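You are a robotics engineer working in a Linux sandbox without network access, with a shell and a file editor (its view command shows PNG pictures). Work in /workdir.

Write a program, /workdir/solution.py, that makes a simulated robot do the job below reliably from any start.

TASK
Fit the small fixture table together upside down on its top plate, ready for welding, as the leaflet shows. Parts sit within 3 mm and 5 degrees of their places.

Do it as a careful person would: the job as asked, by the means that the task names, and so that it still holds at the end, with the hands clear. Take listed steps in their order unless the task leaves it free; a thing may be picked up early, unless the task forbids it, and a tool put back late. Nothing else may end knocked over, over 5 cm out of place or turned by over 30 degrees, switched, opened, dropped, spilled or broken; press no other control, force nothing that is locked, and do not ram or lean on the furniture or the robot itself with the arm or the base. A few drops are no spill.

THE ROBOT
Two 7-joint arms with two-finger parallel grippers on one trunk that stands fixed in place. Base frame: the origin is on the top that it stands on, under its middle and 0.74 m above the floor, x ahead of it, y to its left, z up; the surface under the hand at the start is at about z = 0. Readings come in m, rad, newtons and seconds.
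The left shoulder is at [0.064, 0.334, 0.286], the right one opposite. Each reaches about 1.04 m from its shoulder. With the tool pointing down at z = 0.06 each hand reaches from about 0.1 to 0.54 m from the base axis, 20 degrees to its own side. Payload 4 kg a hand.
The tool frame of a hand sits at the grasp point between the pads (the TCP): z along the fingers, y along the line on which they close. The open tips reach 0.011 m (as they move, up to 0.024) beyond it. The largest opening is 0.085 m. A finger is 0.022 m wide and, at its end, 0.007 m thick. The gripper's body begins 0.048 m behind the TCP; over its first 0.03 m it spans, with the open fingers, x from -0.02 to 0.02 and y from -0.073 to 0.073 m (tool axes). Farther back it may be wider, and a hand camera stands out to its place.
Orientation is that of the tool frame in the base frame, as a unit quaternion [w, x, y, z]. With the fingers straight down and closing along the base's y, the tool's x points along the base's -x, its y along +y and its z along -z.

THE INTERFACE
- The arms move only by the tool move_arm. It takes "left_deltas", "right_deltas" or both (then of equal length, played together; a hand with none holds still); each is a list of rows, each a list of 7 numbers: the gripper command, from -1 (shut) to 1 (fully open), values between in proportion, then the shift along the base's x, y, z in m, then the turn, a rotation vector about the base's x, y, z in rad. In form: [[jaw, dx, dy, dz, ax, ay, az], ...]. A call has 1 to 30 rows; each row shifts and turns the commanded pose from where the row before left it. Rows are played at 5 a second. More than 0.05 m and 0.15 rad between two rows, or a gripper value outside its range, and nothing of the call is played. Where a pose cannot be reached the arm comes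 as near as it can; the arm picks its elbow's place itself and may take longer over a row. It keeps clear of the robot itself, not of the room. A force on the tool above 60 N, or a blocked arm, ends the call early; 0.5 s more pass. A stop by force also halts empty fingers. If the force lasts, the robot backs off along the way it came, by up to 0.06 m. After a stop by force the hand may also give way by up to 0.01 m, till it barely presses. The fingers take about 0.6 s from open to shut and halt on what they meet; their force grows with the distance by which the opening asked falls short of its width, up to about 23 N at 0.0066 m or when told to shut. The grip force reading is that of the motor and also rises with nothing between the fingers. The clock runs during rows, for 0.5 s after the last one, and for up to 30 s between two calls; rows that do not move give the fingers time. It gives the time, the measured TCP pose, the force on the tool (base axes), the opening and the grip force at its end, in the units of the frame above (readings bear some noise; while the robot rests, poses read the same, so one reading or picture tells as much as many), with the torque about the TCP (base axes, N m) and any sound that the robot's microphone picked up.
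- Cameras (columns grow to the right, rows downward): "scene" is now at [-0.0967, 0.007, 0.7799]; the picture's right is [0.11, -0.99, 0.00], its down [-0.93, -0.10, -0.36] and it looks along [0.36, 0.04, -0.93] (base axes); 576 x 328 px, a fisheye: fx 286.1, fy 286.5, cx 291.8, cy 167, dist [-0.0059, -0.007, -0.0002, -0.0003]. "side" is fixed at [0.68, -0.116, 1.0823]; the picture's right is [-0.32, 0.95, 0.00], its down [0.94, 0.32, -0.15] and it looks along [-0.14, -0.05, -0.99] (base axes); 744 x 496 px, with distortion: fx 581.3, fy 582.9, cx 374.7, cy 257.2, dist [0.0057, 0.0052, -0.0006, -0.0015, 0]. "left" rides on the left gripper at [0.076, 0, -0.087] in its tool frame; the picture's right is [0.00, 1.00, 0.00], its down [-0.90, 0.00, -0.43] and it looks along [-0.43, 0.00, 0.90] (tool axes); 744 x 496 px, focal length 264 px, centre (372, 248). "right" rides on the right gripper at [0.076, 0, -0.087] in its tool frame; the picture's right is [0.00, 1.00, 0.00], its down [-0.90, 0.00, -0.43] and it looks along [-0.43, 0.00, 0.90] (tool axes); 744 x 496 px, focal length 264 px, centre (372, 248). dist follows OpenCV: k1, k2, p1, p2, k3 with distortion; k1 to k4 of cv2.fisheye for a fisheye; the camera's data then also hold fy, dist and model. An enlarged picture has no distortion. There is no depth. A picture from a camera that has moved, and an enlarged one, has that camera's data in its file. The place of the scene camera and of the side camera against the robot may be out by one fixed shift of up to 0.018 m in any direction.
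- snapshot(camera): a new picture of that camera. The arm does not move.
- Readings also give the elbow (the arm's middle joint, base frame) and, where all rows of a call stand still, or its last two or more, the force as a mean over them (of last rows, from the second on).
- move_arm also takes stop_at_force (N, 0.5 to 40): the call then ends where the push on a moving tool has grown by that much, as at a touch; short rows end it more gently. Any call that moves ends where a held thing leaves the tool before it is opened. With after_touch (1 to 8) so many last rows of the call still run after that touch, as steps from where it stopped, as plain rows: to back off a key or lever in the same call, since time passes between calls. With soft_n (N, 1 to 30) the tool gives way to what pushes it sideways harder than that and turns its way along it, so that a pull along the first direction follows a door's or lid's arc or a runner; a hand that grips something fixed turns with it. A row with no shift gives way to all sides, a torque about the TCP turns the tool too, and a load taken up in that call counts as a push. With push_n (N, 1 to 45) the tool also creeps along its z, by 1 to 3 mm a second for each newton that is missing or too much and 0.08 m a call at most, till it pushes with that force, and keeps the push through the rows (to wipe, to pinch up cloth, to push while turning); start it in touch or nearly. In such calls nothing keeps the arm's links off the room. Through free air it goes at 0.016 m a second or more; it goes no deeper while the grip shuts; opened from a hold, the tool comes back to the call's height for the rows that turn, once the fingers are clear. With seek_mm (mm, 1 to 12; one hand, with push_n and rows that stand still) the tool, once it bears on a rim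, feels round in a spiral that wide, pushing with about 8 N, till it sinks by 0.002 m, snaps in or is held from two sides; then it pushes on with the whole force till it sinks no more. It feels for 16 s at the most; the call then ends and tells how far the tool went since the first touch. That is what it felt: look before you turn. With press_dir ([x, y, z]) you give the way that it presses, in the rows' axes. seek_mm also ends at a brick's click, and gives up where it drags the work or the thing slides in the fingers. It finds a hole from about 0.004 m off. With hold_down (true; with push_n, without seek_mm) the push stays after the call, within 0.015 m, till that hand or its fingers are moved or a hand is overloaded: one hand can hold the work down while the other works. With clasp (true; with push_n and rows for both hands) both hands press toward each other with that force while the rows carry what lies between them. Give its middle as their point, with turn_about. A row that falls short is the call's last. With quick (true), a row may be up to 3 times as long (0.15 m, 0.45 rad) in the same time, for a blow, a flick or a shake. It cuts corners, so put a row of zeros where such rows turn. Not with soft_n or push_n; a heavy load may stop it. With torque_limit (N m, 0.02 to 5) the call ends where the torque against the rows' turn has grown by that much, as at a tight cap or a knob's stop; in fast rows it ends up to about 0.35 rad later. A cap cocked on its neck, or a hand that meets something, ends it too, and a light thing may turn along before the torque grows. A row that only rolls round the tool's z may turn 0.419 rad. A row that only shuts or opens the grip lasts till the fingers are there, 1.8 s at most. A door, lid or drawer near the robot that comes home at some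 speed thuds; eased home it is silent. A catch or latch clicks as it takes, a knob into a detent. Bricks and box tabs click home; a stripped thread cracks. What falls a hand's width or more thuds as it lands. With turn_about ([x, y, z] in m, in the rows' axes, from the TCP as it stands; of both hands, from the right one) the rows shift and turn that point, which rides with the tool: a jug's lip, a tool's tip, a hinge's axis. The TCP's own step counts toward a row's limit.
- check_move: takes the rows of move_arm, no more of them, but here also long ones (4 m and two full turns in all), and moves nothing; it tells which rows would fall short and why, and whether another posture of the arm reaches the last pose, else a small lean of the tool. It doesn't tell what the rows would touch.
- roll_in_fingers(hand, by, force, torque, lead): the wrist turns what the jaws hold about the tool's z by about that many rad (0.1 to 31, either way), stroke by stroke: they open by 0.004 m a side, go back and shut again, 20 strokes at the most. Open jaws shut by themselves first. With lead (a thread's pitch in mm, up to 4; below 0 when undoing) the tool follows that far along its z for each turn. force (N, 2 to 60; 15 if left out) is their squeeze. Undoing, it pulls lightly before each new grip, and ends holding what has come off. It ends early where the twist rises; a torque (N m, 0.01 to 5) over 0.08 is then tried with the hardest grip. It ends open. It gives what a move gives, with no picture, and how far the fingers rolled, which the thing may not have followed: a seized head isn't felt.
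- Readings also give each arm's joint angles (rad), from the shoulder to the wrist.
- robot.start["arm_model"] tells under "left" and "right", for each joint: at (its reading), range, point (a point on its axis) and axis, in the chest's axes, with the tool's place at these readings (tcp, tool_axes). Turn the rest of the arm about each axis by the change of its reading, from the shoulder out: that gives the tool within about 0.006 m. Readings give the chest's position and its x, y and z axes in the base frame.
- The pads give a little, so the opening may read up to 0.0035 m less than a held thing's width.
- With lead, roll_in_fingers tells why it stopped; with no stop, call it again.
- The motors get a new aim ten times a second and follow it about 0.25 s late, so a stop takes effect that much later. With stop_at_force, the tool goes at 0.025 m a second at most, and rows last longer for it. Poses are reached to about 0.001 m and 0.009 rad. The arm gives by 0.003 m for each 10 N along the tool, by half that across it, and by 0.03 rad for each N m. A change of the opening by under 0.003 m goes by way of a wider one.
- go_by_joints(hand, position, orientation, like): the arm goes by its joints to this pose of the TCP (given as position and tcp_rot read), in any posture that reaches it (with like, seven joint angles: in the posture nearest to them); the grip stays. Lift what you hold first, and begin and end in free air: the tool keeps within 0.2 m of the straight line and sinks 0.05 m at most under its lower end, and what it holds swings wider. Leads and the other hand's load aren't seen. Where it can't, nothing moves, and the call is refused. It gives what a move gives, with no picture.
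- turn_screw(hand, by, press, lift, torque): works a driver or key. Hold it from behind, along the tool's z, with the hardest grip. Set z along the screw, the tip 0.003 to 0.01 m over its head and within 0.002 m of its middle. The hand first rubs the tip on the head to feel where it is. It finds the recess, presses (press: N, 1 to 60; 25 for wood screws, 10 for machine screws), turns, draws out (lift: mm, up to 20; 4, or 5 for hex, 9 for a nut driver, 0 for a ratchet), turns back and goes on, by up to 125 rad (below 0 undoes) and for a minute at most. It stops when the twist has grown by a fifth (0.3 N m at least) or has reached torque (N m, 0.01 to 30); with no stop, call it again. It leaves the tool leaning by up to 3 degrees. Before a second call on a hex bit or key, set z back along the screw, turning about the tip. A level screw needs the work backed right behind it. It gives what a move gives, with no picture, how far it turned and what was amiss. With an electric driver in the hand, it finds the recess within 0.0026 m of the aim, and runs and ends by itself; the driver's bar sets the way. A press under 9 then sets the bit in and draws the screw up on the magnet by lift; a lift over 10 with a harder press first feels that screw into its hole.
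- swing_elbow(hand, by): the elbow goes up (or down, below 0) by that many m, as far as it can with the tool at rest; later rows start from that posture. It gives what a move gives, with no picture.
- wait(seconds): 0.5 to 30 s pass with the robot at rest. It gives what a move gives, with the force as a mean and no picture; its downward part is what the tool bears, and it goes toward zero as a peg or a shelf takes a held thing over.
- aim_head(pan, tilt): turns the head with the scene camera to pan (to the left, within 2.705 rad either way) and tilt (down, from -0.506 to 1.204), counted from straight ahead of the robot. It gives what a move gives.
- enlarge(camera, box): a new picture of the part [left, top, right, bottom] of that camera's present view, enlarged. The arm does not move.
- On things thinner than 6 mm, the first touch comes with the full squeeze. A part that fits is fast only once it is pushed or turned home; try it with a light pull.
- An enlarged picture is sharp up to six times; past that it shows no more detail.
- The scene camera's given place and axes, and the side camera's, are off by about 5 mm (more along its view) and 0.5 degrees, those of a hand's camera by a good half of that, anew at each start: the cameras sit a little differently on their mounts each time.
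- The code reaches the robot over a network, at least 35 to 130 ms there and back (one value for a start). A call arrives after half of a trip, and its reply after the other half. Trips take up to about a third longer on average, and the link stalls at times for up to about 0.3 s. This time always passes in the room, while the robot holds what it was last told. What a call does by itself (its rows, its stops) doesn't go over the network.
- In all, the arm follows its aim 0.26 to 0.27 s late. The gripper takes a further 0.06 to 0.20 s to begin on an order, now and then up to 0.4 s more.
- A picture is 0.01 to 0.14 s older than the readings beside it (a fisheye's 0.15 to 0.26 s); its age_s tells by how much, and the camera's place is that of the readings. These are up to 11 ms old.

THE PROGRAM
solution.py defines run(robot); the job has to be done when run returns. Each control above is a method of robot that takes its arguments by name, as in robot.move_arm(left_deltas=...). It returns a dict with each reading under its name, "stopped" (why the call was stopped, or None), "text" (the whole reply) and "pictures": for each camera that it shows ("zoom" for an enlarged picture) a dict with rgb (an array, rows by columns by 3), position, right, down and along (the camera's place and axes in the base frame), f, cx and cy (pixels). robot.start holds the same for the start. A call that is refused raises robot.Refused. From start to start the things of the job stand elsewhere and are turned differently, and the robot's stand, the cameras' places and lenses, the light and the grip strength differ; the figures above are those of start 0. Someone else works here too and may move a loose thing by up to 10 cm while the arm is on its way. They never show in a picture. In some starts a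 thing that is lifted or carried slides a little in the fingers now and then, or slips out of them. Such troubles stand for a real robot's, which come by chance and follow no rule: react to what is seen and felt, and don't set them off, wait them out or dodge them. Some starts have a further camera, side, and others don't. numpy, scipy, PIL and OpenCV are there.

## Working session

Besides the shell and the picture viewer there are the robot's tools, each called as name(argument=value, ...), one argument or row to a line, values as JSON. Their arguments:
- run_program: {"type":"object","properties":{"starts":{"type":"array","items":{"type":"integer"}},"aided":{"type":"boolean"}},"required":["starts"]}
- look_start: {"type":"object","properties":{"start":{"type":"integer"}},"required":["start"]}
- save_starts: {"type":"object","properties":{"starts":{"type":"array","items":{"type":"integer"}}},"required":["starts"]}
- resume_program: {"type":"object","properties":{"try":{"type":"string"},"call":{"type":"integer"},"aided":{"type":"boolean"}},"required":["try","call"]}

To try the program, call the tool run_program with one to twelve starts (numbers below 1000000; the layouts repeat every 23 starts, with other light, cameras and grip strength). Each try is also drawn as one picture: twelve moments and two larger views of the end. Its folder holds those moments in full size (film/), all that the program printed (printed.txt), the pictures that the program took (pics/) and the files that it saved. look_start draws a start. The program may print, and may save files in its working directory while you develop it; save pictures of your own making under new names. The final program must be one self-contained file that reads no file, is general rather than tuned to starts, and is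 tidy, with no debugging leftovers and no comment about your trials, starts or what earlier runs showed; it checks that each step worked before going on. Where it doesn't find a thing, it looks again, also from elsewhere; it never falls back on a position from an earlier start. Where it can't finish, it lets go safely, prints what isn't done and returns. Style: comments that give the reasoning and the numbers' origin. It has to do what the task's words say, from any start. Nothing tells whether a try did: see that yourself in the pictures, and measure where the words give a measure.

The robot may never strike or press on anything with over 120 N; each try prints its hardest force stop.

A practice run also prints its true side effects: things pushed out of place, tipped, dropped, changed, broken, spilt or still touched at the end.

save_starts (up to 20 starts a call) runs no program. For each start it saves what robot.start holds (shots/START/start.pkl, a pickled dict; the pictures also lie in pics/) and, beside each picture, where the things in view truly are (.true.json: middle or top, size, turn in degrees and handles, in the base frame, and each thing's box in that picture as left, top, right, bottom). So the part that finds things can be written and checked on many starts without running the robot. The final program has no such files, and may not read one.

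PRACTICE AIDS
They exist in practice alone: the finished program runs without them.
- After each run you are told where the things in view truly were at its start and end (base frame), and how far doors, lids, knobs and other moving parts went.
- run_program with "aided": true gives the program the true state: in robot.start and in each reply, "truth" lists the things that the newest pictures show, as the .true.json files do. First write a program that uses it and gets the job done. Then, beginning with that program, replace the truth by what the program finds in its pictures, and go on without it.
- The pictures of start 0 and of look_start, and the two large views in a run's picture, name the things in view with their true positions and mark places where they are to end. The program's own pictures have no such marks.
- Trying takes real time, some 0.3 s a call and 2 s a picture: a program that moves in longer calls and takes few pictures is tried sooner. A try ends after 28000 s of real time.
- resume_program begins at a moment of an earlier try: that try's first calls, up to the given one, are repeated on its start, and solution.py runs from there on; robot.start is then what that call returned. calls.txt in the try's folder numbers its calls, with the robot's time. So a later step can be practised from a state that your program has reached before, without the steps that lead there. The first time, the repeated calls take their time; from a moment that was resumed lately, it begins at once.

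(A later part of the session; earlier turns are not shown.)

View /tmp/m_scene0.png

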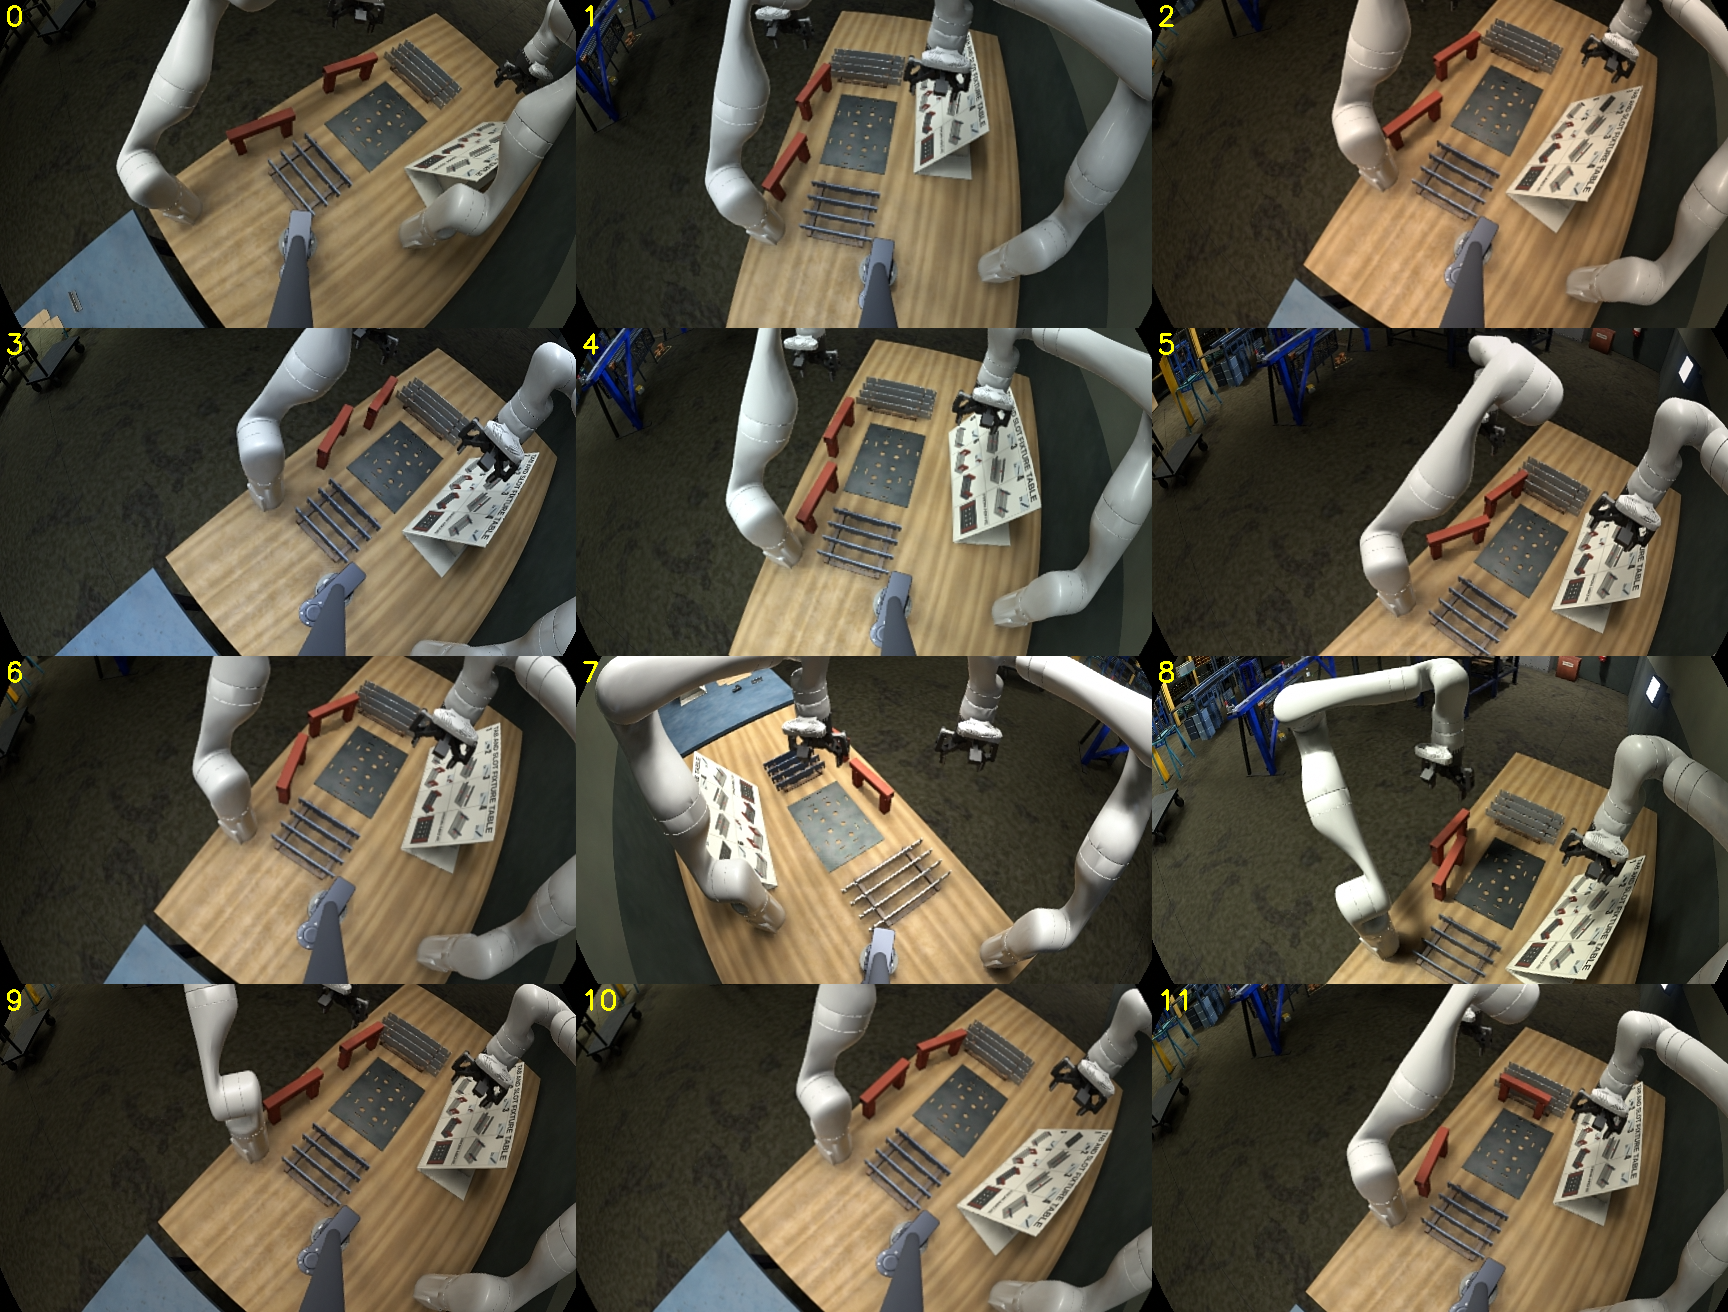

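View /tmp/m_side0.png

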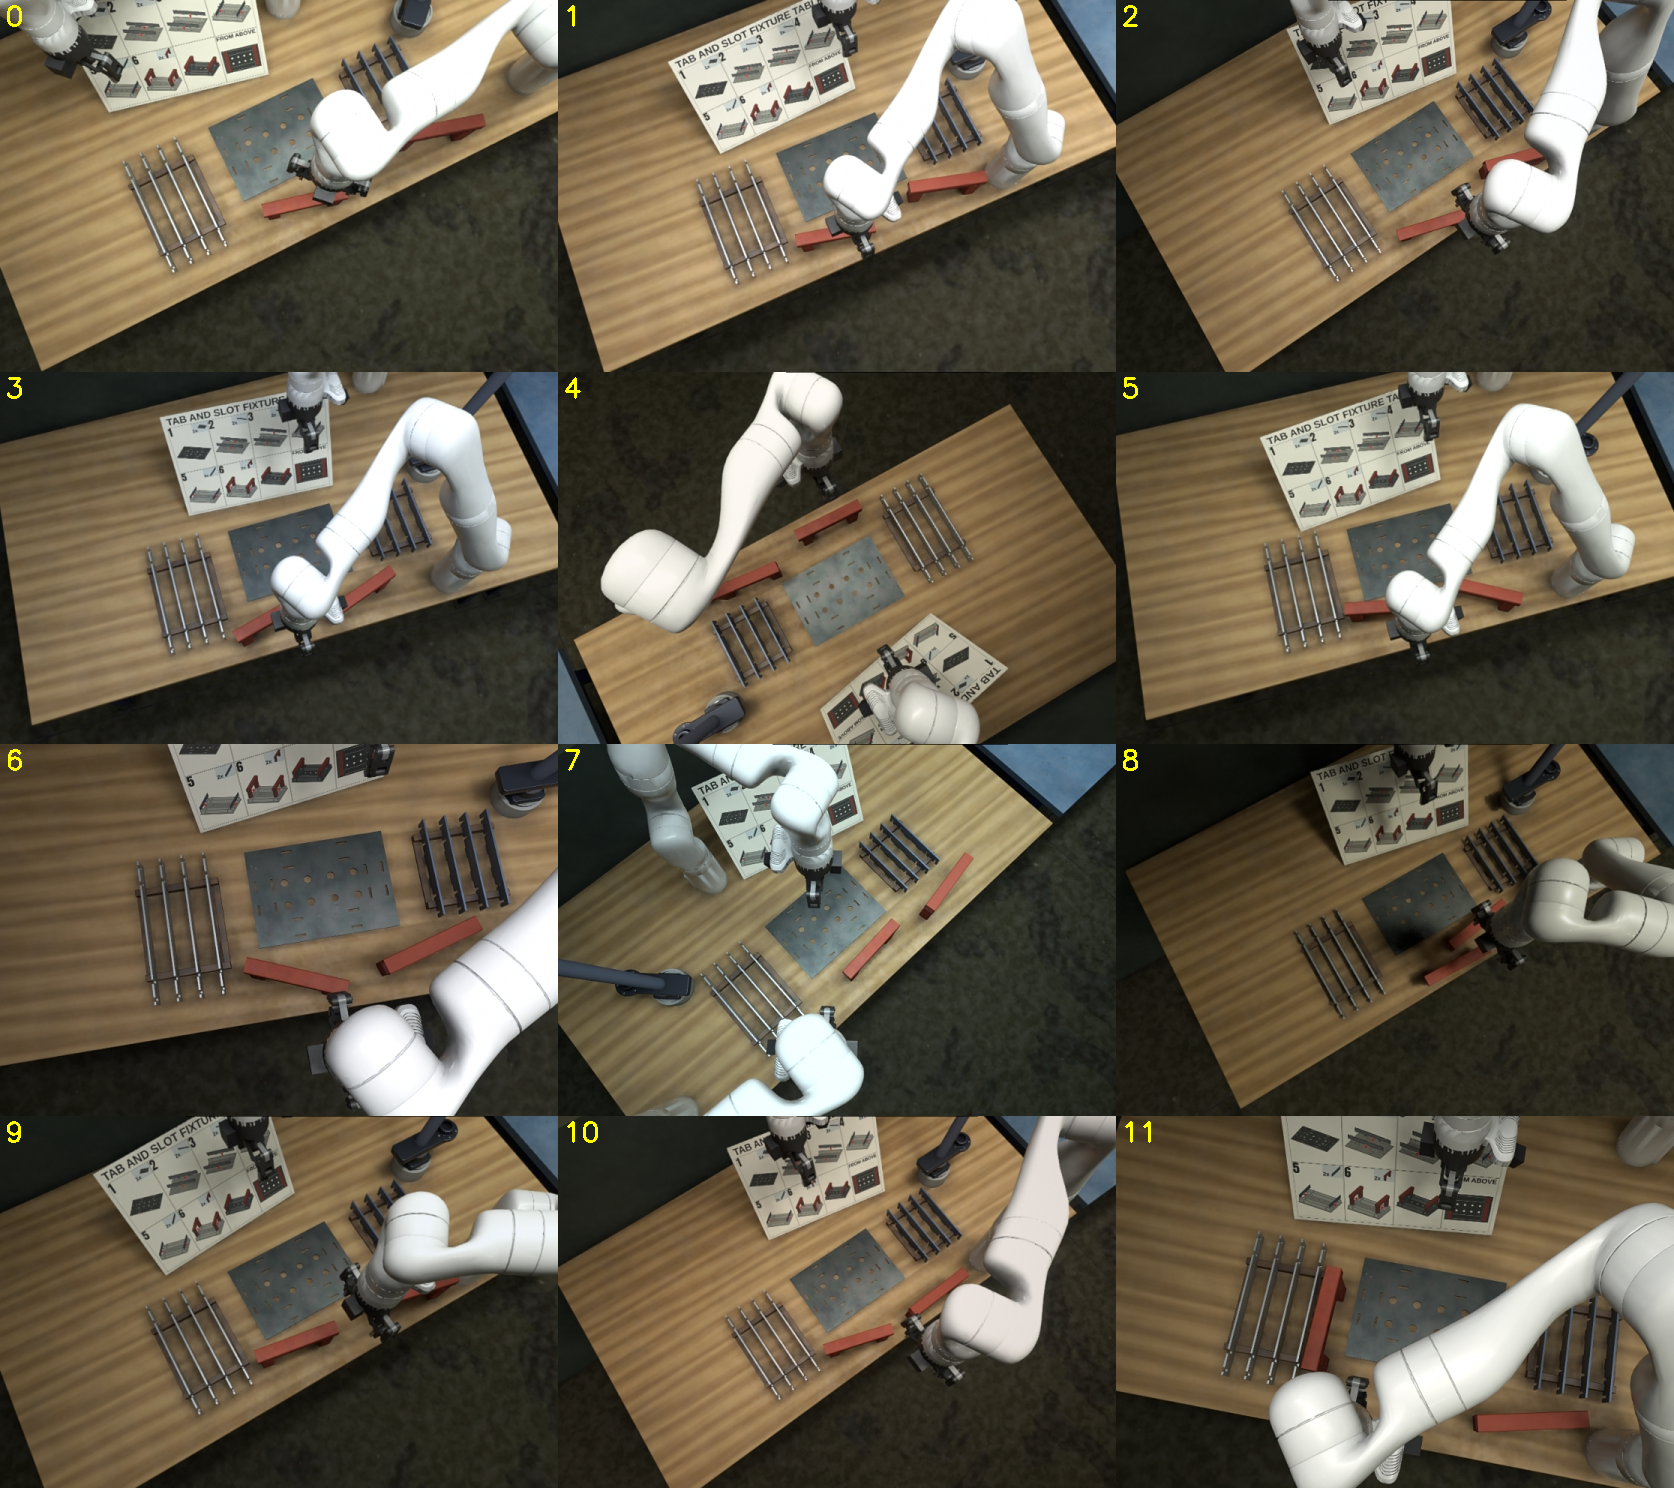

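```bash
cd /workdir; cat > /tmp/ov.py <<'E'
import pickle,json,glob,numpy as np,cv2
for s in range(25):
    st=pickle.load(open(f'shots/{s}/start.pkl','rb'))
    th={}
    for f in glob.glob(f'shots/{s}/pics/*.true.json'):
        for t in json.load(open(f))['things']:
            th[(t['name'],tuple(t['centre']))]=t
    o=f'{s}:'
    seen=set()
    for k in sorted(th):
        t=th[k]
        if t['name'] in seen and 'rib' in t['name']: continue
        seen.add(t['name'])
        o+=f" {t['name'][:5]} {t['centre'][0]:.3f},{t['centre'][1]:.3f},{t['yaw']:.0f};"
    print(o,len(th))
E
python3 /tmp/ov.py
```

```text
0: leafl 0.294,-0.530,123; long  0.606,-0.359,-135; red l 0.299,0.136,120; red l 0.559,-0.111,121; short 0.154,0.037,-135; slott 0.414,-0.223,135; 12
1: leafl 0.536,-0.139,-176; long  0.683,0.175,-90; red l 0.238,0.312,-15; red l 0.545,0.317,167; short 0.083,0.135,-90; slott 0.450,0.135,-180; 12
2: leafl 0.381,-0.136,170; long  0.682,0.175,-90; red l 0.233,0.323,161; red l 0.527,0.341,163; short 0.082,0.135,-90; slott 0.450,0.135,-180; 12
3: leafl 0.477,-0.129,177; long  0.682,0.175,-90; red l 0.321,0.323,18; red l 0.558,0.319,13; short 0.082,0.135,-90; slott 0.450,0.135,-180; 12
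4: leafl 0.452,-0.182,-169; long  0.683,0.175,-90; red l 0.226,0.281,174; red l 0.503,0.317,178; short 0.083,0.135,-90; slott 0.450,0.135,-180; 12
5: leafl 0.526,-0.116,-173; long  0.682,0.175,-90; red l 0.311,0.312,-29; red l 0.556,0.289,-12; short 0.082,0.135,-90; slott 0.450,0.135,-180; 12
6: leafl 0.492,-0.154,-171; long  0.682,0.175,-90; red l 0.276,0.301,-164; red l 0.538,0.317,158; short 0.082,0.135,-90; slott 0.450,0.135,-180; 12
7: leafl 0.287,0.526,31; long  0.182,-0.065,135; red l 0.543,0.117,-130; red l 0.755,0.314,55; short 0.578,0.387,135; slott 0.414,0.223,45; 12
8: leafl 0.367,-0.143,168; long  0.682,0.175,-90; red l 0.361,0.290,-172; red l 0.470,0.356,178; short 0.082,0.135,-90; slott 0.450,0.135,-180; 12
9: leafl 0.546,-0.158,-174; long  0.682,0.175,-90; red l 0.240,0.330,169; red l 0.550,0.298,171; short 0.082,0.135,-90; slott 0.450,0.135,-180; 12
10: leafl 0.357,-0.174,169; long  0.683,0.175,-90; red l 0.284,0.344,-178; red l 0.547,0.320,162; short 0.083,0.135,-90; slott 0.450,0.135,-180; 12
11: leafl 0.565,-0.142,-174; long  0.682,0.175,-90; red l 0.239,0.303,13; red l 0.642,0.190,89; short 0.082,0.135,-90; slott 0.450,0.135,-180; 12
12: leafl 0.559,-0.145,163; long  0.682,0.175,-90; red l 0.251,0.341,-178; red l 0.495,0.280,180; short 0.082,0.135,-90; slott 0.450,0.135,-180; 12
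13: leafl 0.525,-0.165,160; long  0.682,0.175,-90; red l 0.257,0.320,173; red l 0.497,0.330,16; short 0.082,0.135,-90; slott 0.450,0.135,-180; 12
14: leafl 0.578,-0.115,-172; long  0.682,0.175,-90; red l 0.332,0.328,164; red l 0.546,0.324,148; short 0.082,0.135,-90; slott 0.450,0.135,-180; 12
15: leafl 0.412,-0.189,174; long  0.683,0.175,-90; red l 0.281,0.294,6; red l 0.494,0.318,0; short 0.083,0.135,-90; slott 0.450,0.135,-180; 12
16: leafl 0.392,-0.152,-179; long  0.683,0.175,-90; red l 0.271,0.329,23; red l 0.518,0.284,-177; short 0.083,0.135,-90; slott 0.450,0.135,-180; 12
17: leafl 0.401,-0.158,-159; long  0.683,0.175,-90; red l 0.313,0.317,-178; red l 0.564,0.275,177; short 0.083,0.135,-90; slott 0.450,0.135,-180; 12
18: leafl 0.514,-0.188,178; long  0.683,0.175,-90; red l 0.239,0.319,21; red l 0.516,0.304,-162; short 0.083,0.135,-90; slott 0.450,0.135,-180; 12
19: leafl 0.363,-0.138,179; long  0.682,0.175,-90; red l 0.273,0.301,172; red l 0.536,0.320,-164; short 0.082,0.135,-90; slott 0.450,0.135,-180; 12
20: leafl 0.349,-0.168,173; long  0.682,0.175,-90; red l 0.282,0.303,8; red l 0.530,0.320,-165; short 0.082,0.135,-90; slott 0.450,0.135,-180; 12
21: leafl 0.368,-0.094,177; long  0.682,0.175,-90; red l 0.306,0.323,10; red l 0.529,0.297,174; short 0.082,0.135,-90; slott 0.450,0.135,-180; 12
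22: leafl 0.348,-0.156,-171; long  0.683,0.175,-90; red l 0.254,0.248,89; red l 0.376,0.327,31; short 0.083,0.135,-90; slott 0.450,0.135,-180; 12
23: leafl 0.294,-0.530,123; long  0.606,-0.359,-135; red l 0.299,0.136,120; red l 0.559,-0.111,121; short 0.154,0.037,-135; slott 0.414,-0.223,135; 12
24: leafl 0.536,-0.139,-176; long  0.682,0.175,-90; red l 0.238,0.312,-15; red l 0.545,0.317,167; short 0.082,0.135,-90; slott 0.450,0.135,-180; 12
```

```bash
cd /workdir; cat > solution.py <<'E'
import numpy as np, pickle
def run(robot):
    r=robot.move_arm(right_deltas=[[1,0.0,-0.045,0.01,0,0,0]]*8)
    print(r['text']); print(list(r['pictures']))
    for box in ([200,20,460,200],[210,40,335,125],[320,20,445,105],[230,110,350,195],[330,90,450,175],[180,210,320,390],[470,130,590,260]):
        r=robot.enlarge(camera='side',box=box)
        print(r['text'], {k:v for k,v in r['pictures']['zoom'].items() if k!='rgb'}, r['pictures']['zoom']['rgb'].shape)
    print(dir(robot))
E
```

```text
(no output)
```

run_program(
  starts=[3],
  aided=true,
)

```text
start 3: the program ran to its end; ended at 5 s after 8 calls; force stops 0; side effects: none; picture: runs/003_start3/film.png
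truly, at the start (base frame, m): long rib middle [0.817, 0.175, 0.024], turned -90.0 degrees; short rib middle [0.217, 0.135, 0.024], turned -90.0 degrees; long rib middle [0.772, 0.175, 0.024], turned -90.0 degrees; short rib middle [0.172, 0.135, 0.024], turned -90.0 degrees; long rib middle [0.727, 0.175, 0.024], turned -90.0 degrees; short rib middle [0.127, 0.135, 0.024], turned -90.0 degrees; long rib middle [0.682, 0.175, 0.024], turned -90.0 degrees; short rib middle [0.082, 0.135, 0.024], turned -90.0 degrees; red leg frame middle [0.558, 0.319, 0.058], turned 13.0 degrees; red leg frame middle [0.321, 0.323, 0.058], turned 18.0 degrees; leaflet middle [0.477, -0.129, 0.133], turned 177.0 degrees; slotted top plate middle [0.45, 0.135, 0.003], turned -180.0 degrees
truly, at the end (base frame, m): long rib middle [0.817, 0.175, 0.024], turned -90.0 degrees; short rib middle [0.217, 0.135, 0.024], turned -90.0 degrees; long rib middle [0.772, 0.175, 0.024], turned -90.0 degrees; short rib middle [0.172, 0.135, 0.024], turned -90.0 degrees; long rib middle [0.727, 0.175, 0.024], turned -90.0 degrees; short rib middle [0.127, 0.135, 0.024], turned -90.0 degrees; long rib middle [0.682, 0.175, 0.024], turned -90.0 degrees; short rib middle [0.082, 0.135, 0.024], turned -90.0 degrees; red leg frame middle [0.558, 0.319, 0.058], turned 13.0 degrees; red leg frame middle [0.321, 0.323, 0.058], turned 18.0 degrees; leaflet middle [0.477, -0.129, 0.133], turned 177.0 degrees; slotted top plate middle [0.45, 0.135, 0.003], turned -180.0 degrees
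 cx and cy of its own {'position': array([0.6061, 0.5826, 1.3397]), 'right': array([-0.9592,  0.2828,  0.    ]), 'down': array([ 0.2697,  0.9147, -0.3009]), 'along': array([-0.0851, -0.2886, -0.9536]), 'f': 1901.1, 'cx': 496.0, 'cy': 658.8, 'age_s': 0.081} (500, 744, 3)
5.91 times; it has an f, cx and cy of its own {'position': array([0.6061, 0.5826, 1.3397]), 'right': array([-0.9592,  0.2828,  0.    ]), 'down': array([ 0.2697,  0.9147, -0.3009]), 'along': array([-0.0851, -0.2886, -0.9536]), 'f': 4026.8, 'cx': 973.8, 'cy': 1277.4, 'age_s': 0.094} (500, 744, 3)
5.91 times; it has an f, cx and cy of its own {'position': array([0.6061, 0.5826, 1.3397]), 'right': array([-0.9592,  0.2828,  0.    ]), 'down': array([ 0.2697,  0.9147, -0.3009]), 'along': array([-0.0851, -0.2886, -0.9536]), 'f': 4026.8, 'cx': 325.2, 'cy': 1395.7, 'age_s': 0.087} (500, 744, 3)
5.91 times; it has an f, cx and cy of its own {'position': array([0.6061, 0.5826, 1.3397]), 'right': array([-0.9592,  0.2828,  0.    ]), 'down': array([ 0.2697,  0.9147, -0.3009]), 'along': array([-0.0851, -0.2886, -0.9536]), 'f': 4026.8, 'cx': 871.2, 'cy': 866.1, 'age_s': 0.08} (500, 744, 3)
5.91 times; it has an f, cx and cy of its own {'position': array([0.6061, 0.5826, 1.3397]), 'right': array([-0.9592,  0.2828,  0.    ]), 'down': array([ 0.2697,  0.9147, -0.3009]), 'along': array([-0.0851, -0.2886, -0.9536]), 'f': 4026.8, 'cx': 281.3, 'cy': 984.3, 'age_s': 0.083} (500, 744, 3)
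2.79 times; it has an f, cx and cy of its own {'position': array([0.6061, 0.5826, 1.3397]), 'right': array([-0.9592,  0.2828,  0.    ]), 'down': array([ 0.2697,  0.9147, -0.3009]), 'along': array([-0.0851, -0.2886, -0.9536]), 'f': 1900.2, 'cx': 718.7, 'cy': 131.1, 'age_s': 0.076} (500, 744, 3)
3.86 times; it has an f, cx and cy of its own {'position': array([0.6061, 0.5826, 1.3397]), 'right': array([-0.9592,  0.2828,  0.    ]), 'down': array([ 0.2697,  0.9147, -0.3009]), 'along': array([-0.0851, -0.2886, -0.9536]), 'f': 2631.4, 'cx': -227.6, 'cy': 489.4, 'age_s': 0.079} (500, 744, 3)
['Refused', '__class__', '__delattr__', '__dict__', '__dir__', '__doc__', '__eq__', '__firstlineno__', '__format__', '__ge__', '__getattr__', '__getattribute__', '__getstate__', '__gt__', '__hash__', '__init__', '__init_subclass__', '__le__', '__lt__', '__module__', '__ne__', '__new__', '__reduce__', '__reduce_ex__', '__repr__', '__setattr__', '__sizeof__', '__static_attributes__', '__str__', '__subclasshook__', '__weakref__', '_answer', '_n', 'start']
```

```bash
cd /workdir; ls -R runs/003_start3; cat runs/003_start3/calls.txt; head -c 2500 runs/003_start3/printed.txt; python3 -c "
import cv2,numpy as np,glob
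f=sorted(glob.glob('runs/003_start3/pics/*zoom.png'));print(f)
i=[cv2.imread(x) for x in f]
cv2.imwrite('/tmp/a.png',np.vstack([np.hstack(i[1:3]),np.hstack(i[3:5])]))
"
```

```text
runs/003_start3:
calls.txt
film
film.png
pics
printed.txt
solution.py

runs/003_start3/film:
00_0s.png
01_0s.png
02_0s.png
03_5s.png
04_5s.png
05_5s.png
06_5s.png
07_5s.png
08_5s.png
09_5s.png
10_5s.png
11_5s.png

runs/003_start3/pics:
000_left.json
000_left.png
000_right.json
000_right.png
000_scene.json
000_scene.png
000_side.json
000_side.png
002_zoom.json
002_zoom.png
003_zoom.json
003_zoom.png
004_zoom.json
004_zoom.png
005_zoom.json
005_zoom.png
006_zoom.json
006_zoom.png
007_zoom.json
007_zoom.png
009_zoom.json
009_zoom.png
1 4.5 s move_arm
2 4.5 s enlarge
3 4.6 s enlarge
4 4.6 s enlarge
5 4.9 s enlarge
6 5.0 s enlarge
7 5.0 s enlarge
8 5.1 s enlarge
time: 4.5
left_position: [0.5129, 0.3834, 0.2624]
left_tcp_rot: [0.0, 0.0, 1.0, 0.0]
left_contact_force: [0.8, -0.5, 0.3]
left_moment: [0.03, 0.04, -0.03]
left_opening: 0.0851
left_grasp_force: 0.0
left_joint angles: [0.532, 0.525, 1.04, 1.543, -0.461, 1.339, -2.587]
left_elbow: [0.25, 0.2304, 0.6471]
right_position: [0.372, -0.1082, 0.3335]
right_tcp_rot: [0.004, -0.01, 1.0, 0.0]
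right_contact_force: [0.3, -0.4, -0.2]
right_moment: [0.01, 0.01, 0.01]
right_opening: 0.0852
right_grasp_force: 0.1
right_joint angles: [-0.267, 0.433, -1.309, 1.557, 0.426, 1.471, 2.1]
right_elbow: [0.2224, -0.3845, 0.6725]
right joints allow a turn about the tool's z of: [5.585, -1.571]
the right upper arm leant on something, up to 70 N
chest position: [0.0, -0.0002, 0.2858]
chest axes: [[1.0, 0.0, 0.0], [0.0, 1.0, 0.0], [0.0, 0.0, 1.0]]
head pan, tilt: [0.833, 1.164]
hardest press of base, trunk or arm so far: 49 N
stops so far: 1
stopped in row 4 (right hand): the arm was blocked (upper arm on something outside); the commanded pose is now the measured one
[]
2.79 times; it has an f, cx and cy of its own {'position': array([0.6061, 0.5826, 1.3397]), 'right': array([-0.9592,  0.2828,  0.    ]), 'down': array([ 0.2697,  0.9147, -0.3009]), 'along': array([-0.0851, -0.2886, -0.9536]), 'f': 1901.1, 'cx': 496.0, 'cy': 658.8, 'age_s': 0.081} (500, 744, 3)
5.91 times; it has an f, cx and cy of its own {'position': array([0.6061, 0.5826, 1.3397]), 'right': array([-0.9592,  0.2828,  0.    ]), 'down': array([ 0.2697,  0.9147, -0.3009]), 'along': array([-0.0851, -0.2886, -0.9536]), 'f': 4026.8, 'cx': 973.8, 'cy': 1277.4, 'age_s': 0.094} (500, 744, 3)
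5.91 times; it has an f, cx and cy of its own {'position': array([0.6061, 0.5826, 1.3397]), 'right': array([-0.9592,  0.2828,  0.    ]), 'down': array([ 0.2697,  0.9147, -0.3009]), 'along': array([-0.0851, -0.2886, -0.9536]), 'f': 4026.8, 'cx': 325.2, 'cy': 1395.7, 'age_s': 0.087} (500, 744, 3)
5.91 times; it has an f, cx and cy of its own {'position': array([0.6061, 0.5826, 1.3397]), 'right': array([-0.9592,  0.2828,  0.    ]), 'down': array([ 0.2697,  0.9147, -0.3009]), 'along': array([-0.0851, -0.2886, -0.9536]), 'f': 4026.8, 'cx': 871.2, 'cy': 866.1, 'age_s': 0.08} (500, 744, 3)
5.91 times; it has an f, cx and cy of its own {'position': array([0.6061, 0.5826, 1.3397]), 'right': array([-0.9592,  0.2828,  0.    ]), 'down': array([ 0.2697,  0.9147, -0.3009]), 'along': array([-0.0851, -0.2886, -0.9536]), 'f': 4026.8, 'cx': 281.3, 'cy': 984.3['runs/003_start3/pics/002_zoom.png', 'runs/003_start3/pics/003_zoom.png', 'runs/003_start3/pics/004_zoom.png', 'runs/003_start3/pics/005_zoom.png', 'runs/003_start3/pics/006_zoom.png', 'runs/003_start3/pics/007_zoom.png', 'runs/003_start3/pics/009_zoom.png']
```

View /tmp/a.png

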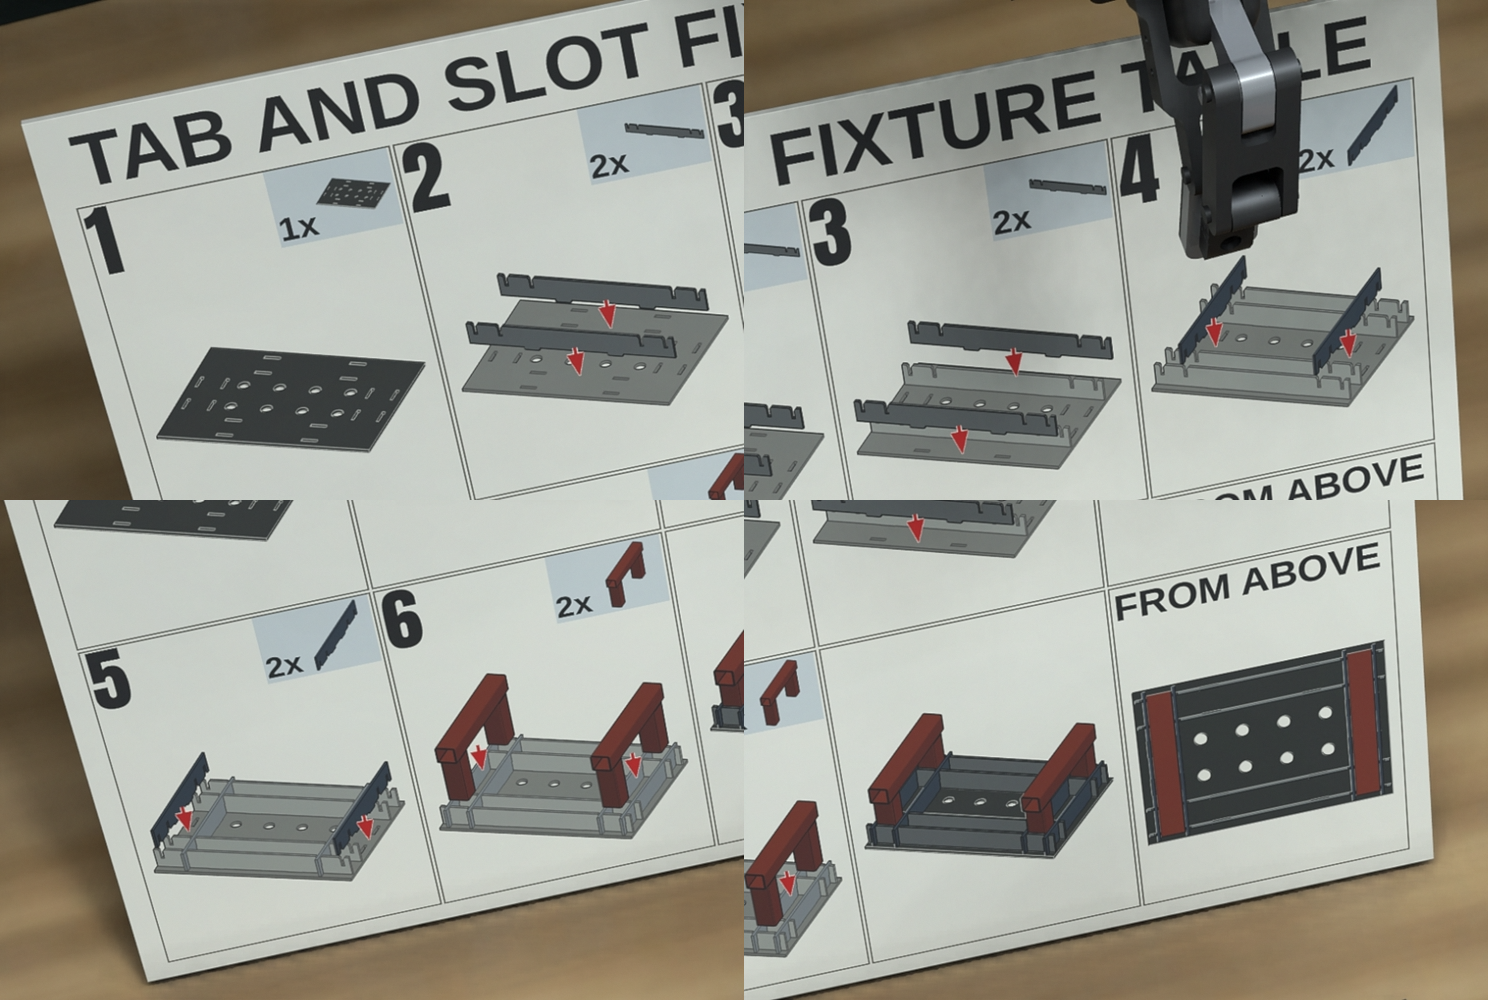

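```bash
mkdir -p /workdir/dev; cd /workdir; cat > dev/base.py <<'E'
import numpy as np, pickle, cv2, time
from scipy.spatial.transform import Rotation as Rot
def unit(v):
    v=np.asarray(v,float); return v/np.linalg.norm(v)
def quat_R(q): return Rot.from_quat([q[1],q[2],q[3],q[0]]).as_matrix()
def R_quat(R):
    q=Rot.from_matrix(R).as_quat(); return [float(q[3]),float(q[0]),float(q[1]),float(q[2])]
def rv(v): return Rot.from_rotvec(np.asarray(v,float)).as_matrix()
def down(yaw):
    c,s=np.cos(yaw),np.sin(yaw)
    return np.array([[c,s,0],[s,-c,0],[0,0,-1.]])
CAM_P=np.array([0.076,0,-0.087])
CAM_R=np.array([[0,1,0],[-0.9028,0,-0.4301],[-0.4301,0,0.9028]]).T
class B:
    def __init__(s,robot):
        s.robot=robot; s.r=robot.start; s.jaw={'left':1,'right':1}; s.log=[]
    def pose(s,h): return np.array(s.r[h+'_position']),quat_R(s.r[h+'_tcp_rot'])
    def go(s,h,p,R,step=0.04,ang=0.12,jaw=None,pad=1,**kw):
        p0,R0=s.pose(h)
        if jaw is not None: s.jaw[h]=jaw
        d=np.asarray(p)-p0; w=Rot.from_matrix(R@R0.T).as_rotvec()
        n=int(max(1,np.ceil(np.linalg.norm(d)/step),np.ceil(np.linalg.norm(w)/ang)))
        rows=[[s.jaw[h],*map(float,d/n),*map(float,w/n)]]*n+[[s.jaw[h],0,0,0,0,0,0]]*pad
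        while rows:
            s.r=s.robot.move_arm(**{h+'_deltas':rows[:30]},**kw); rows=rows[30:]
            if s.r['stopped']: print('STOP',s.r['stopped']); break
        p1,R1=s.pose(h)
        print(h,'at',p1,'err mm',np.round((p1-p)*1e3,1),'deg',np.round(Rot.from_matrix(R1@R.T).as_rotvec(degrees=True),2),'F',s.r[h+'_contact_force'],s.r[h+'_moment'],'q',s.r[h+'_joint angles'],'open',s.r[h+'_opening'],s.r[h+'_grasp_force'])
        return s.r
    def snap(s,c,tag='',box=None):
        r=s.robot.snapshot(camera=c) if box is None else s.robot.enlarge(camera=c,box=box)
        p=r['pictures'][c if box is None else 'zoom']
        s.log.append(dict(tag=tag,cam=c,box=box,pic=p,read={k:v for k,v in s.r.items() if k not in('pictures',)},truth=r.get('truth')))
        return p
    def save(s,n='log.pkl'): pickle.dump(s.log,open(n,'wb'))
def cam_pose(eye,target,xdir):
    """tool pose that puts the camera at eye, looking at target; picture's up towards xdir"""
    a=unit(np.asarray(target)-eye); d=-np.asarray(xdir,float); d=unit(d-a*(d@a)); r=np.cross(d,a)
    Rc=np.array([r,d,a]).T; R=Rc@CAM_R.T
    return np.asarray(eye)-R@CAM_P,R
E
cat dev/base.py > solution.py; cat >> solution.py <<'E'
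def run(robot):
    b=B(robot); h='left'
    p,R=cam_pose(np.array([0.45,0.135,0.22]),[0.45,0.135,0],[-1,0,0])
    print(p,R)
    b.go(h,p+[0,0,0.12],R)
    r=b.go(h,p,R); print(r['text'])
    b.snap(h,'plate')
    for box in ([240,50,504,248],[240,248,504,446]): b.snap(h,'plate',box)
    for box in ([230,50,372,150],[372,50,514,150],[230,150,372,250],[372,150,514,250]): b.snap(h,'plate',box)
    p,R=cam_pose(np.array([0.47,0.175,0.16]),[0.682,0.175,0.02],[-1,0,0.0])
    R=down(np.pi)@rv([0,-0.3,0]); 
    for sg in (1,-1):
        R1=down(np.pi)@rv([0,0.3*sg,0])
        if R1[0,2]>0: R=R1
    p=np.array([0.49,0.175,0.17])-R@CAM_P
    print(p,R)
    b.go(h,p,R)
    b.snap(h,'long')
    for box in ([190,160,380,290],[364,160,554,290]): b.snap(h,'long',box)
    r=robot.check_move(left_deltas=[[1,0,0,0.1,0,0,0],[1,0.3,0,0,0,0,0],[1,0.3,0,0,0,0,0]]); print(r)
    r=robot.aim_head(pan=0.6,tilt=1.2); print(r['text'],list(r['pictures']))
    b.snap('scene','s')
    b.save()
E
```

```text
(no output)
```

run_program(
  starts=[3],
  aided=true,
)

```text
start 3: the program ran to its end; ended at 8 s after 16 calls; force stops 0; side effects: none; picture: runs/004_start3/film.png
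truly, at the start (base frame, m): long rib middle [0.817, 0.175, 0.024], turned -90.0 degrees; short rib middle [0.217, 0.135, 0.024], turned -90.0 degrees; long rib middle [0.772, 0.175, 0.024], turned -90.0 degrees; short rib middle [0.172, 0.135, 0.024], turned -90.0 degrees; long rib middle [0.727, 0.175, 0.024], turned -90.0 degrees; short rib middle [0.127, 0.135, 0.024], turned -90.0 degrees; long rib middle [0.682, 0.175, 0.024], turned -90.0 degrees; short rib middle [0.082, 0.135, 0.024], turned -90.0 degrees; red leg frame middle [0.558, 0.319, 0.058], turned 13.0 degrees; red leg frame middle [0.321, 0.323, 0.058], turned 18.0 degrees; leaflet middle [0.477, -0.129, 0.133], turned 177.0 degrees; slotted top plate middle [0.45, 0.135, 0.003], turned -180.0 degrees
truly, at the end (base frame, m): long rib middle [0.817, 0.175, 0.024], turned -90.0 degrees; short rib middle [0.217, 0.135, 0.024], turned -90.0 degrees; long rib middle [0.772, 0.175, 0.024], turned -90.0 degrees; short rib middle [0.172, 0.135, 0.024], turned -90.0 degrees; long rib middle [0.727, 0.175, 0.024], turned -90.0 degrees; short rib middle [0.127, 0.135, 0.024], turned -90.0 degrees; long rib middle [0.682, 0.175, 0.024], turned -90.0 degrees; short rib middle [0.082, 0.135, 0.024], turned -90.0 degrees; red leg frame middle [0.558, 0.319, 0.058], turned 13.0 degrees; red leg frame middle [0.321, 0.323, 0.058], turned 18.0 degrees; slotted top plate middle [0.45, 0.135, 0.003], turned -180.0 degrees; leaflet middle [0.477, -0.129, 0.133], turned 177.0 degrees
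 reaches the last pose from here)', 'truth': [{'name': 'long rib', 'centre': [0.817, 0.175, 0.024], 'size': [0.296, 0.004, 0.04], 'yaw': -90.0, 'tilt': 0, 'foot_top_z': [0.004, 0.044]}, {'name': 'short rib', 'centre': [0.217, 0.135, 0.024], 'size': [0.206, 0.004, 0.04], 'yaw': -90.0, 'tilt': 0, 'foot_top_z': [0.004, 0.044]}, {'name': 'long rib', 'centre': [0.772, 0.175, 0.024], 'size': [0.296, 0.004, 0.04], 'yaw': -90.0, 'tilt': 0, 'foot_top_z': [0.004, 0.044]}, {'name': 'short rib', 'centre': [0.172, 0.135, 0.024], 'size': [0.206, 0.004, 0.04], 'yaw': -90.0, 'tilt': 0, 'foot_top_z': [0.004, 0.044]}, {'name': 'long rib', 'centre': [0.727, 0.175, 0.024], 'size': [0.296, 0.004, 0.04], 'yaw': -90.0, 'tilt': 0, 'foot_top_z': [0.004, 0.044]}, {'name': 'short rib', 'centre': [0.127, 0.135, 0.024], 'size': [0.206, 0.004, 0.04], 'yaw': -90.0, 'tilt': 0, 'foot_top_z': [0.004, 0.044]}, {'name': 'long rib', 'centre': [0.682, 0.175, 0.024], 'size': [0.296, 0.004, 0.04], 'yaw': -90.0, 'tilt': 0, 'foot_top_z': [0.004, 0.044]}, {'name': 'short rib', 'centre': [0.082, 0.135, 0.024], 'size': [0.206, 0.004, 0.04], 'yaw': -90.0, 'tilt': 0, 'foot_top_z': [0.004, 0.044]}, {'name': 'red leg frame', 'centre': [0.558, 0.319, 0.058], 'size': [0.195, 0.03, 0.115], 'yaw': 13.0, 'tilt': 0, 'foot_top_z': [0.0, 0.115]}, {'name': 'red leg frame', 'centre': [0.321, 0.323, 0.058], 'size': [0.195, 0.03, 0.115], 'yaw': 18.0, 'tilt': 0, 'foot_top_z': [0.0, 0.115]}, {'name': 'slotted top plate', 'centre': [0.45, 0.135, 0.003], 'size': [0.3, 0.21, 0.005], 'yaw': -180.0, 'tilt': 0, 'foot_top_z': [0.0, 0.005]}, {'name': 'leaflet', 'centre': [0.477, -0.129, 0.133], 'size': [0.42, 0.193, 0.265], 'yaw': 177.0, 'tilt': 0, 'foot_top_z': [0.0, 0.265]}], 'pictures': {}}
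time: 7.7
left_position: [0.5879, 0.1748, 0.1094]
left_tcp_rot: [0.15, -0.001, 0.989, 0.0]
left_contact_force: [0.1, 0.5, -0.1]
left_moment: [0.01, -0.01, 0.0]
left_opening: 0.0851
left_grasp_force: 0.1
left_joint angles: [0.941, 0.801, 0.986, 1.773, -0.934, 0.738, -2.693]
left_elbow: [0.2462, 0.0867, 0.5748]
right_position: [0.375, -0.0311, 0.3144]
right_tcp_rot: [0.0, 0.0, 1.0, 0.0]
right_contact_force: [-0.3, 0.6, 0.6]
right_moment: [0.0, 0.0, 0.0]
right_opening: 0.0852
right_grasp_force: 0.0
right_joint angles: [0.7, 0.307, -0.077, 1.468, 0.024, 1.368, 2.363]
right_elbow: [0.1605, -0.2521, 0.6887]
chest position: [0.0, -0.0002, 0.2858]
chest axes: [[1.0, 0.0, 0.0], [0.0, 1.0, 0.0], [0.0, 0.0, 1.0]]
head pan, tilt: [0.602, 1.199] []
```

```bash
cd /workdir; ls runs/004_start3 runs/004_start3/pics | tr '\n' ' '; cut -c1-900 runs/004_start3/printed.txt | head -32; cat > dev/mont.py <<'E'
import cv2,sys,numpy as np
def mont(ims,nx,out,scale=1.0):
    ims=[cv2.imread(i) if isinstance(i,str) else i for i in ims]
    h=max(i.shape[0] for i in ims); w=max(i.shape[1] for i in ims)
    ims=[cv2.copyMakeBorder(i,0,h-i.shape[0],0,w-i.shape[1],0) for i in ims]
    while len(ims)%nx: ims.append(np.zeros_like(ims[0]))
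    m=np.vstack([np.hstack(ims[i:i+nx]) for i in range(0,len(ims),nx)])
    if scale!=1: m=cv2.resize(m,None,fx=scale,fy=scale,interpolation=cv2.INTER_AREA)
    cv2.imwrite(out,m)
if __name__=='__main__': mont(sys.argv[3:],int(sys.argv[1]),'/tmp/a.png',float(sys.argv[2]))
E
python3 -c "
import pickle,sys
sys.path.insert(0,'dev')
from mont import mont
L=pickle.load(open('runs/004_start3/log.pkl','rb'))
mont([L[i]['pic']['rgb'][:,:,::-1] for i in (0,3,7,8,9,10)],2,'/tmp/a.png')"
```

```text
runs/004_start3: calls.txt film film.png log.pkl pics printed.txt solution.py  runs/004_start3/pics: 000_left.json 000_left.png 000_right.json 000_right.png 000_scene.json 000_scene.png 000_side.json 000_side.png 003_left.json 003_left.png 004_zoom.json 004_zoom.png 005_zoom.json 005_zoom.png 006_zoom.json 006_zoom.png 007_zoom.json 007_zoom.png 008_zoom.json 008_zoom.png 009_zoom.json 009_zoom.png 012_left.json 012_left.png 013_zoom.json 013_zoom.png 014_zoom.json 014_zoom.png 017_scene.json 017_scene.png [0.4811941 0.135     0.1087688] [[-0.9028  0.     -0.4301]
 [ 0.      1.      0.    ]
 [ 0.4301  0.     -0.9028]]
left at [0.4801 0.1346 0.2282] err mm [-1.1 -0.4 -0.6] deg [-0.03 -0.04 -0.11] F [0.0, 0.0, 0.8] [0.0, -0.04, 0.01] q [0.747, 0.864, 0.93, 1.136, -0.628, 1.874, -3.06] open 0.0851 0.0
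left at [0.4828 0.1355 0.1087] err mm [ 1.6  0.5 -0.1] deg [-0.03 -0.04 -0.11] F [0.6, 0.0, 0.8] [-0.02, 0.01, 0.02] q [0.745, 1.004, 0.873, 1.283, -0.698, 1.634, -2.986] open 0.0851 0.1
time: 3.6
left_position: [0.4828, 0.1355, 0.1087]
left_tcp_rot: [-0.22, 0.001, 0.975, 0.0]
left_contact_force: [0.6, 0.0, 0.8]
left_moment: [-0.02, 0.01, 0.02]
left_opening: 0.0851
left_grasp_force: 0.1
left_joint angles: [0.745, 1.004, 0.873, 1.283, -0.698, 1.634, -2.986]
left_elbow: [0.3281, 0.0912, 0.5067]
right_position: [0.375, -0.0311, 0.3145]
right_tcp_rot: [0.0, 0.0, 1.0, 0.0]
right_contact_force: [-0.6, 0.0, -0.4]
right_moment: [0.01, -0.02, 0.0]
right_opening: 0.0852
right_grasp_force: 0.1
right_joint angles: [0.7, 0.307, -0.077, 1.468, 0.024, 1.368, 2.363]
right_elbow: [0.161, -0.2522, 0.687]
left joints allow a turn about the tool's z of: [6.283, 0.0]
chest position: [0.0, -0.0002, 0.2858]
chest axes: [[1.0, 0.0, 0.0], [0.0, 1.0, 0.0], [0.0, 0.0, 1.0]]
head pan, tilt: [0.833, 1.164]
[0.58831583 0.175      0.10934526] [[-9.55336489e-01  1.22464680e-16  2.95520207e-01]
 [ 1.16994977e-16  1.00000000e+00 -3.61907875e-17]
 [-2.95520207e-01  0.00000000e+00 -9.55336489e-01]]
left at [0.5879 0.1746 0.1096] err mm [-0.4 -0.4  0.3] deg [-0.13 -0.06  0.1 ] F [0.3, 0.9, 0.3] [0.0, -0.03, -0.01] q [0.941, 0.799, 0.986, 1.773, -0.934, 0.738, -2.691] open 0.0851 0.0
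{'stopped': None, 'text': 'left hand would fall short: row 2, 3 (row 2: joint 7 at its end (1 is at the shoulder); short by 0.082 m and 0.0 rad; no clear posture reaches the last pose from here)', 'left hand would fall short': 'row 2, 3 (row 2: joint 7 at its end (1 is at the shoulder); short by 0.082 m and 0.0 rad; no clear posture reaches the last pose from here)', 'truth': [{'name': 'long rib', 'centre': [0.817, 0.175, 0.024], 'size': [0.296, 0.004, 0.04], 'yaw': -90.0, 'tilt': 0, 'foot_top_z': [0.004, 0.044]}, {'name': 'short rib', 'centre': [0.217, 0.135, 0.024], 'size': [0.206, 0.004, 0.04], 'yaw': -90.0, 'tilt': 0, 'foot_top_z': [0.004, 0.044]}, {'name': 'long rib', 'centre': [0.772, 0.175, 0.024], 'size': [0.296, 0.004, 0.04], 'yaw': -90.0, 'tilt': 0, 'foot_top_z': [0.004, 0.044]}, {'name': 'short rib', 'centre': [0.172, 0.135, 0.024], 'size': [0.206, 0.004, 0.04], 'yaw': -90.0, 
time: 7.7
```

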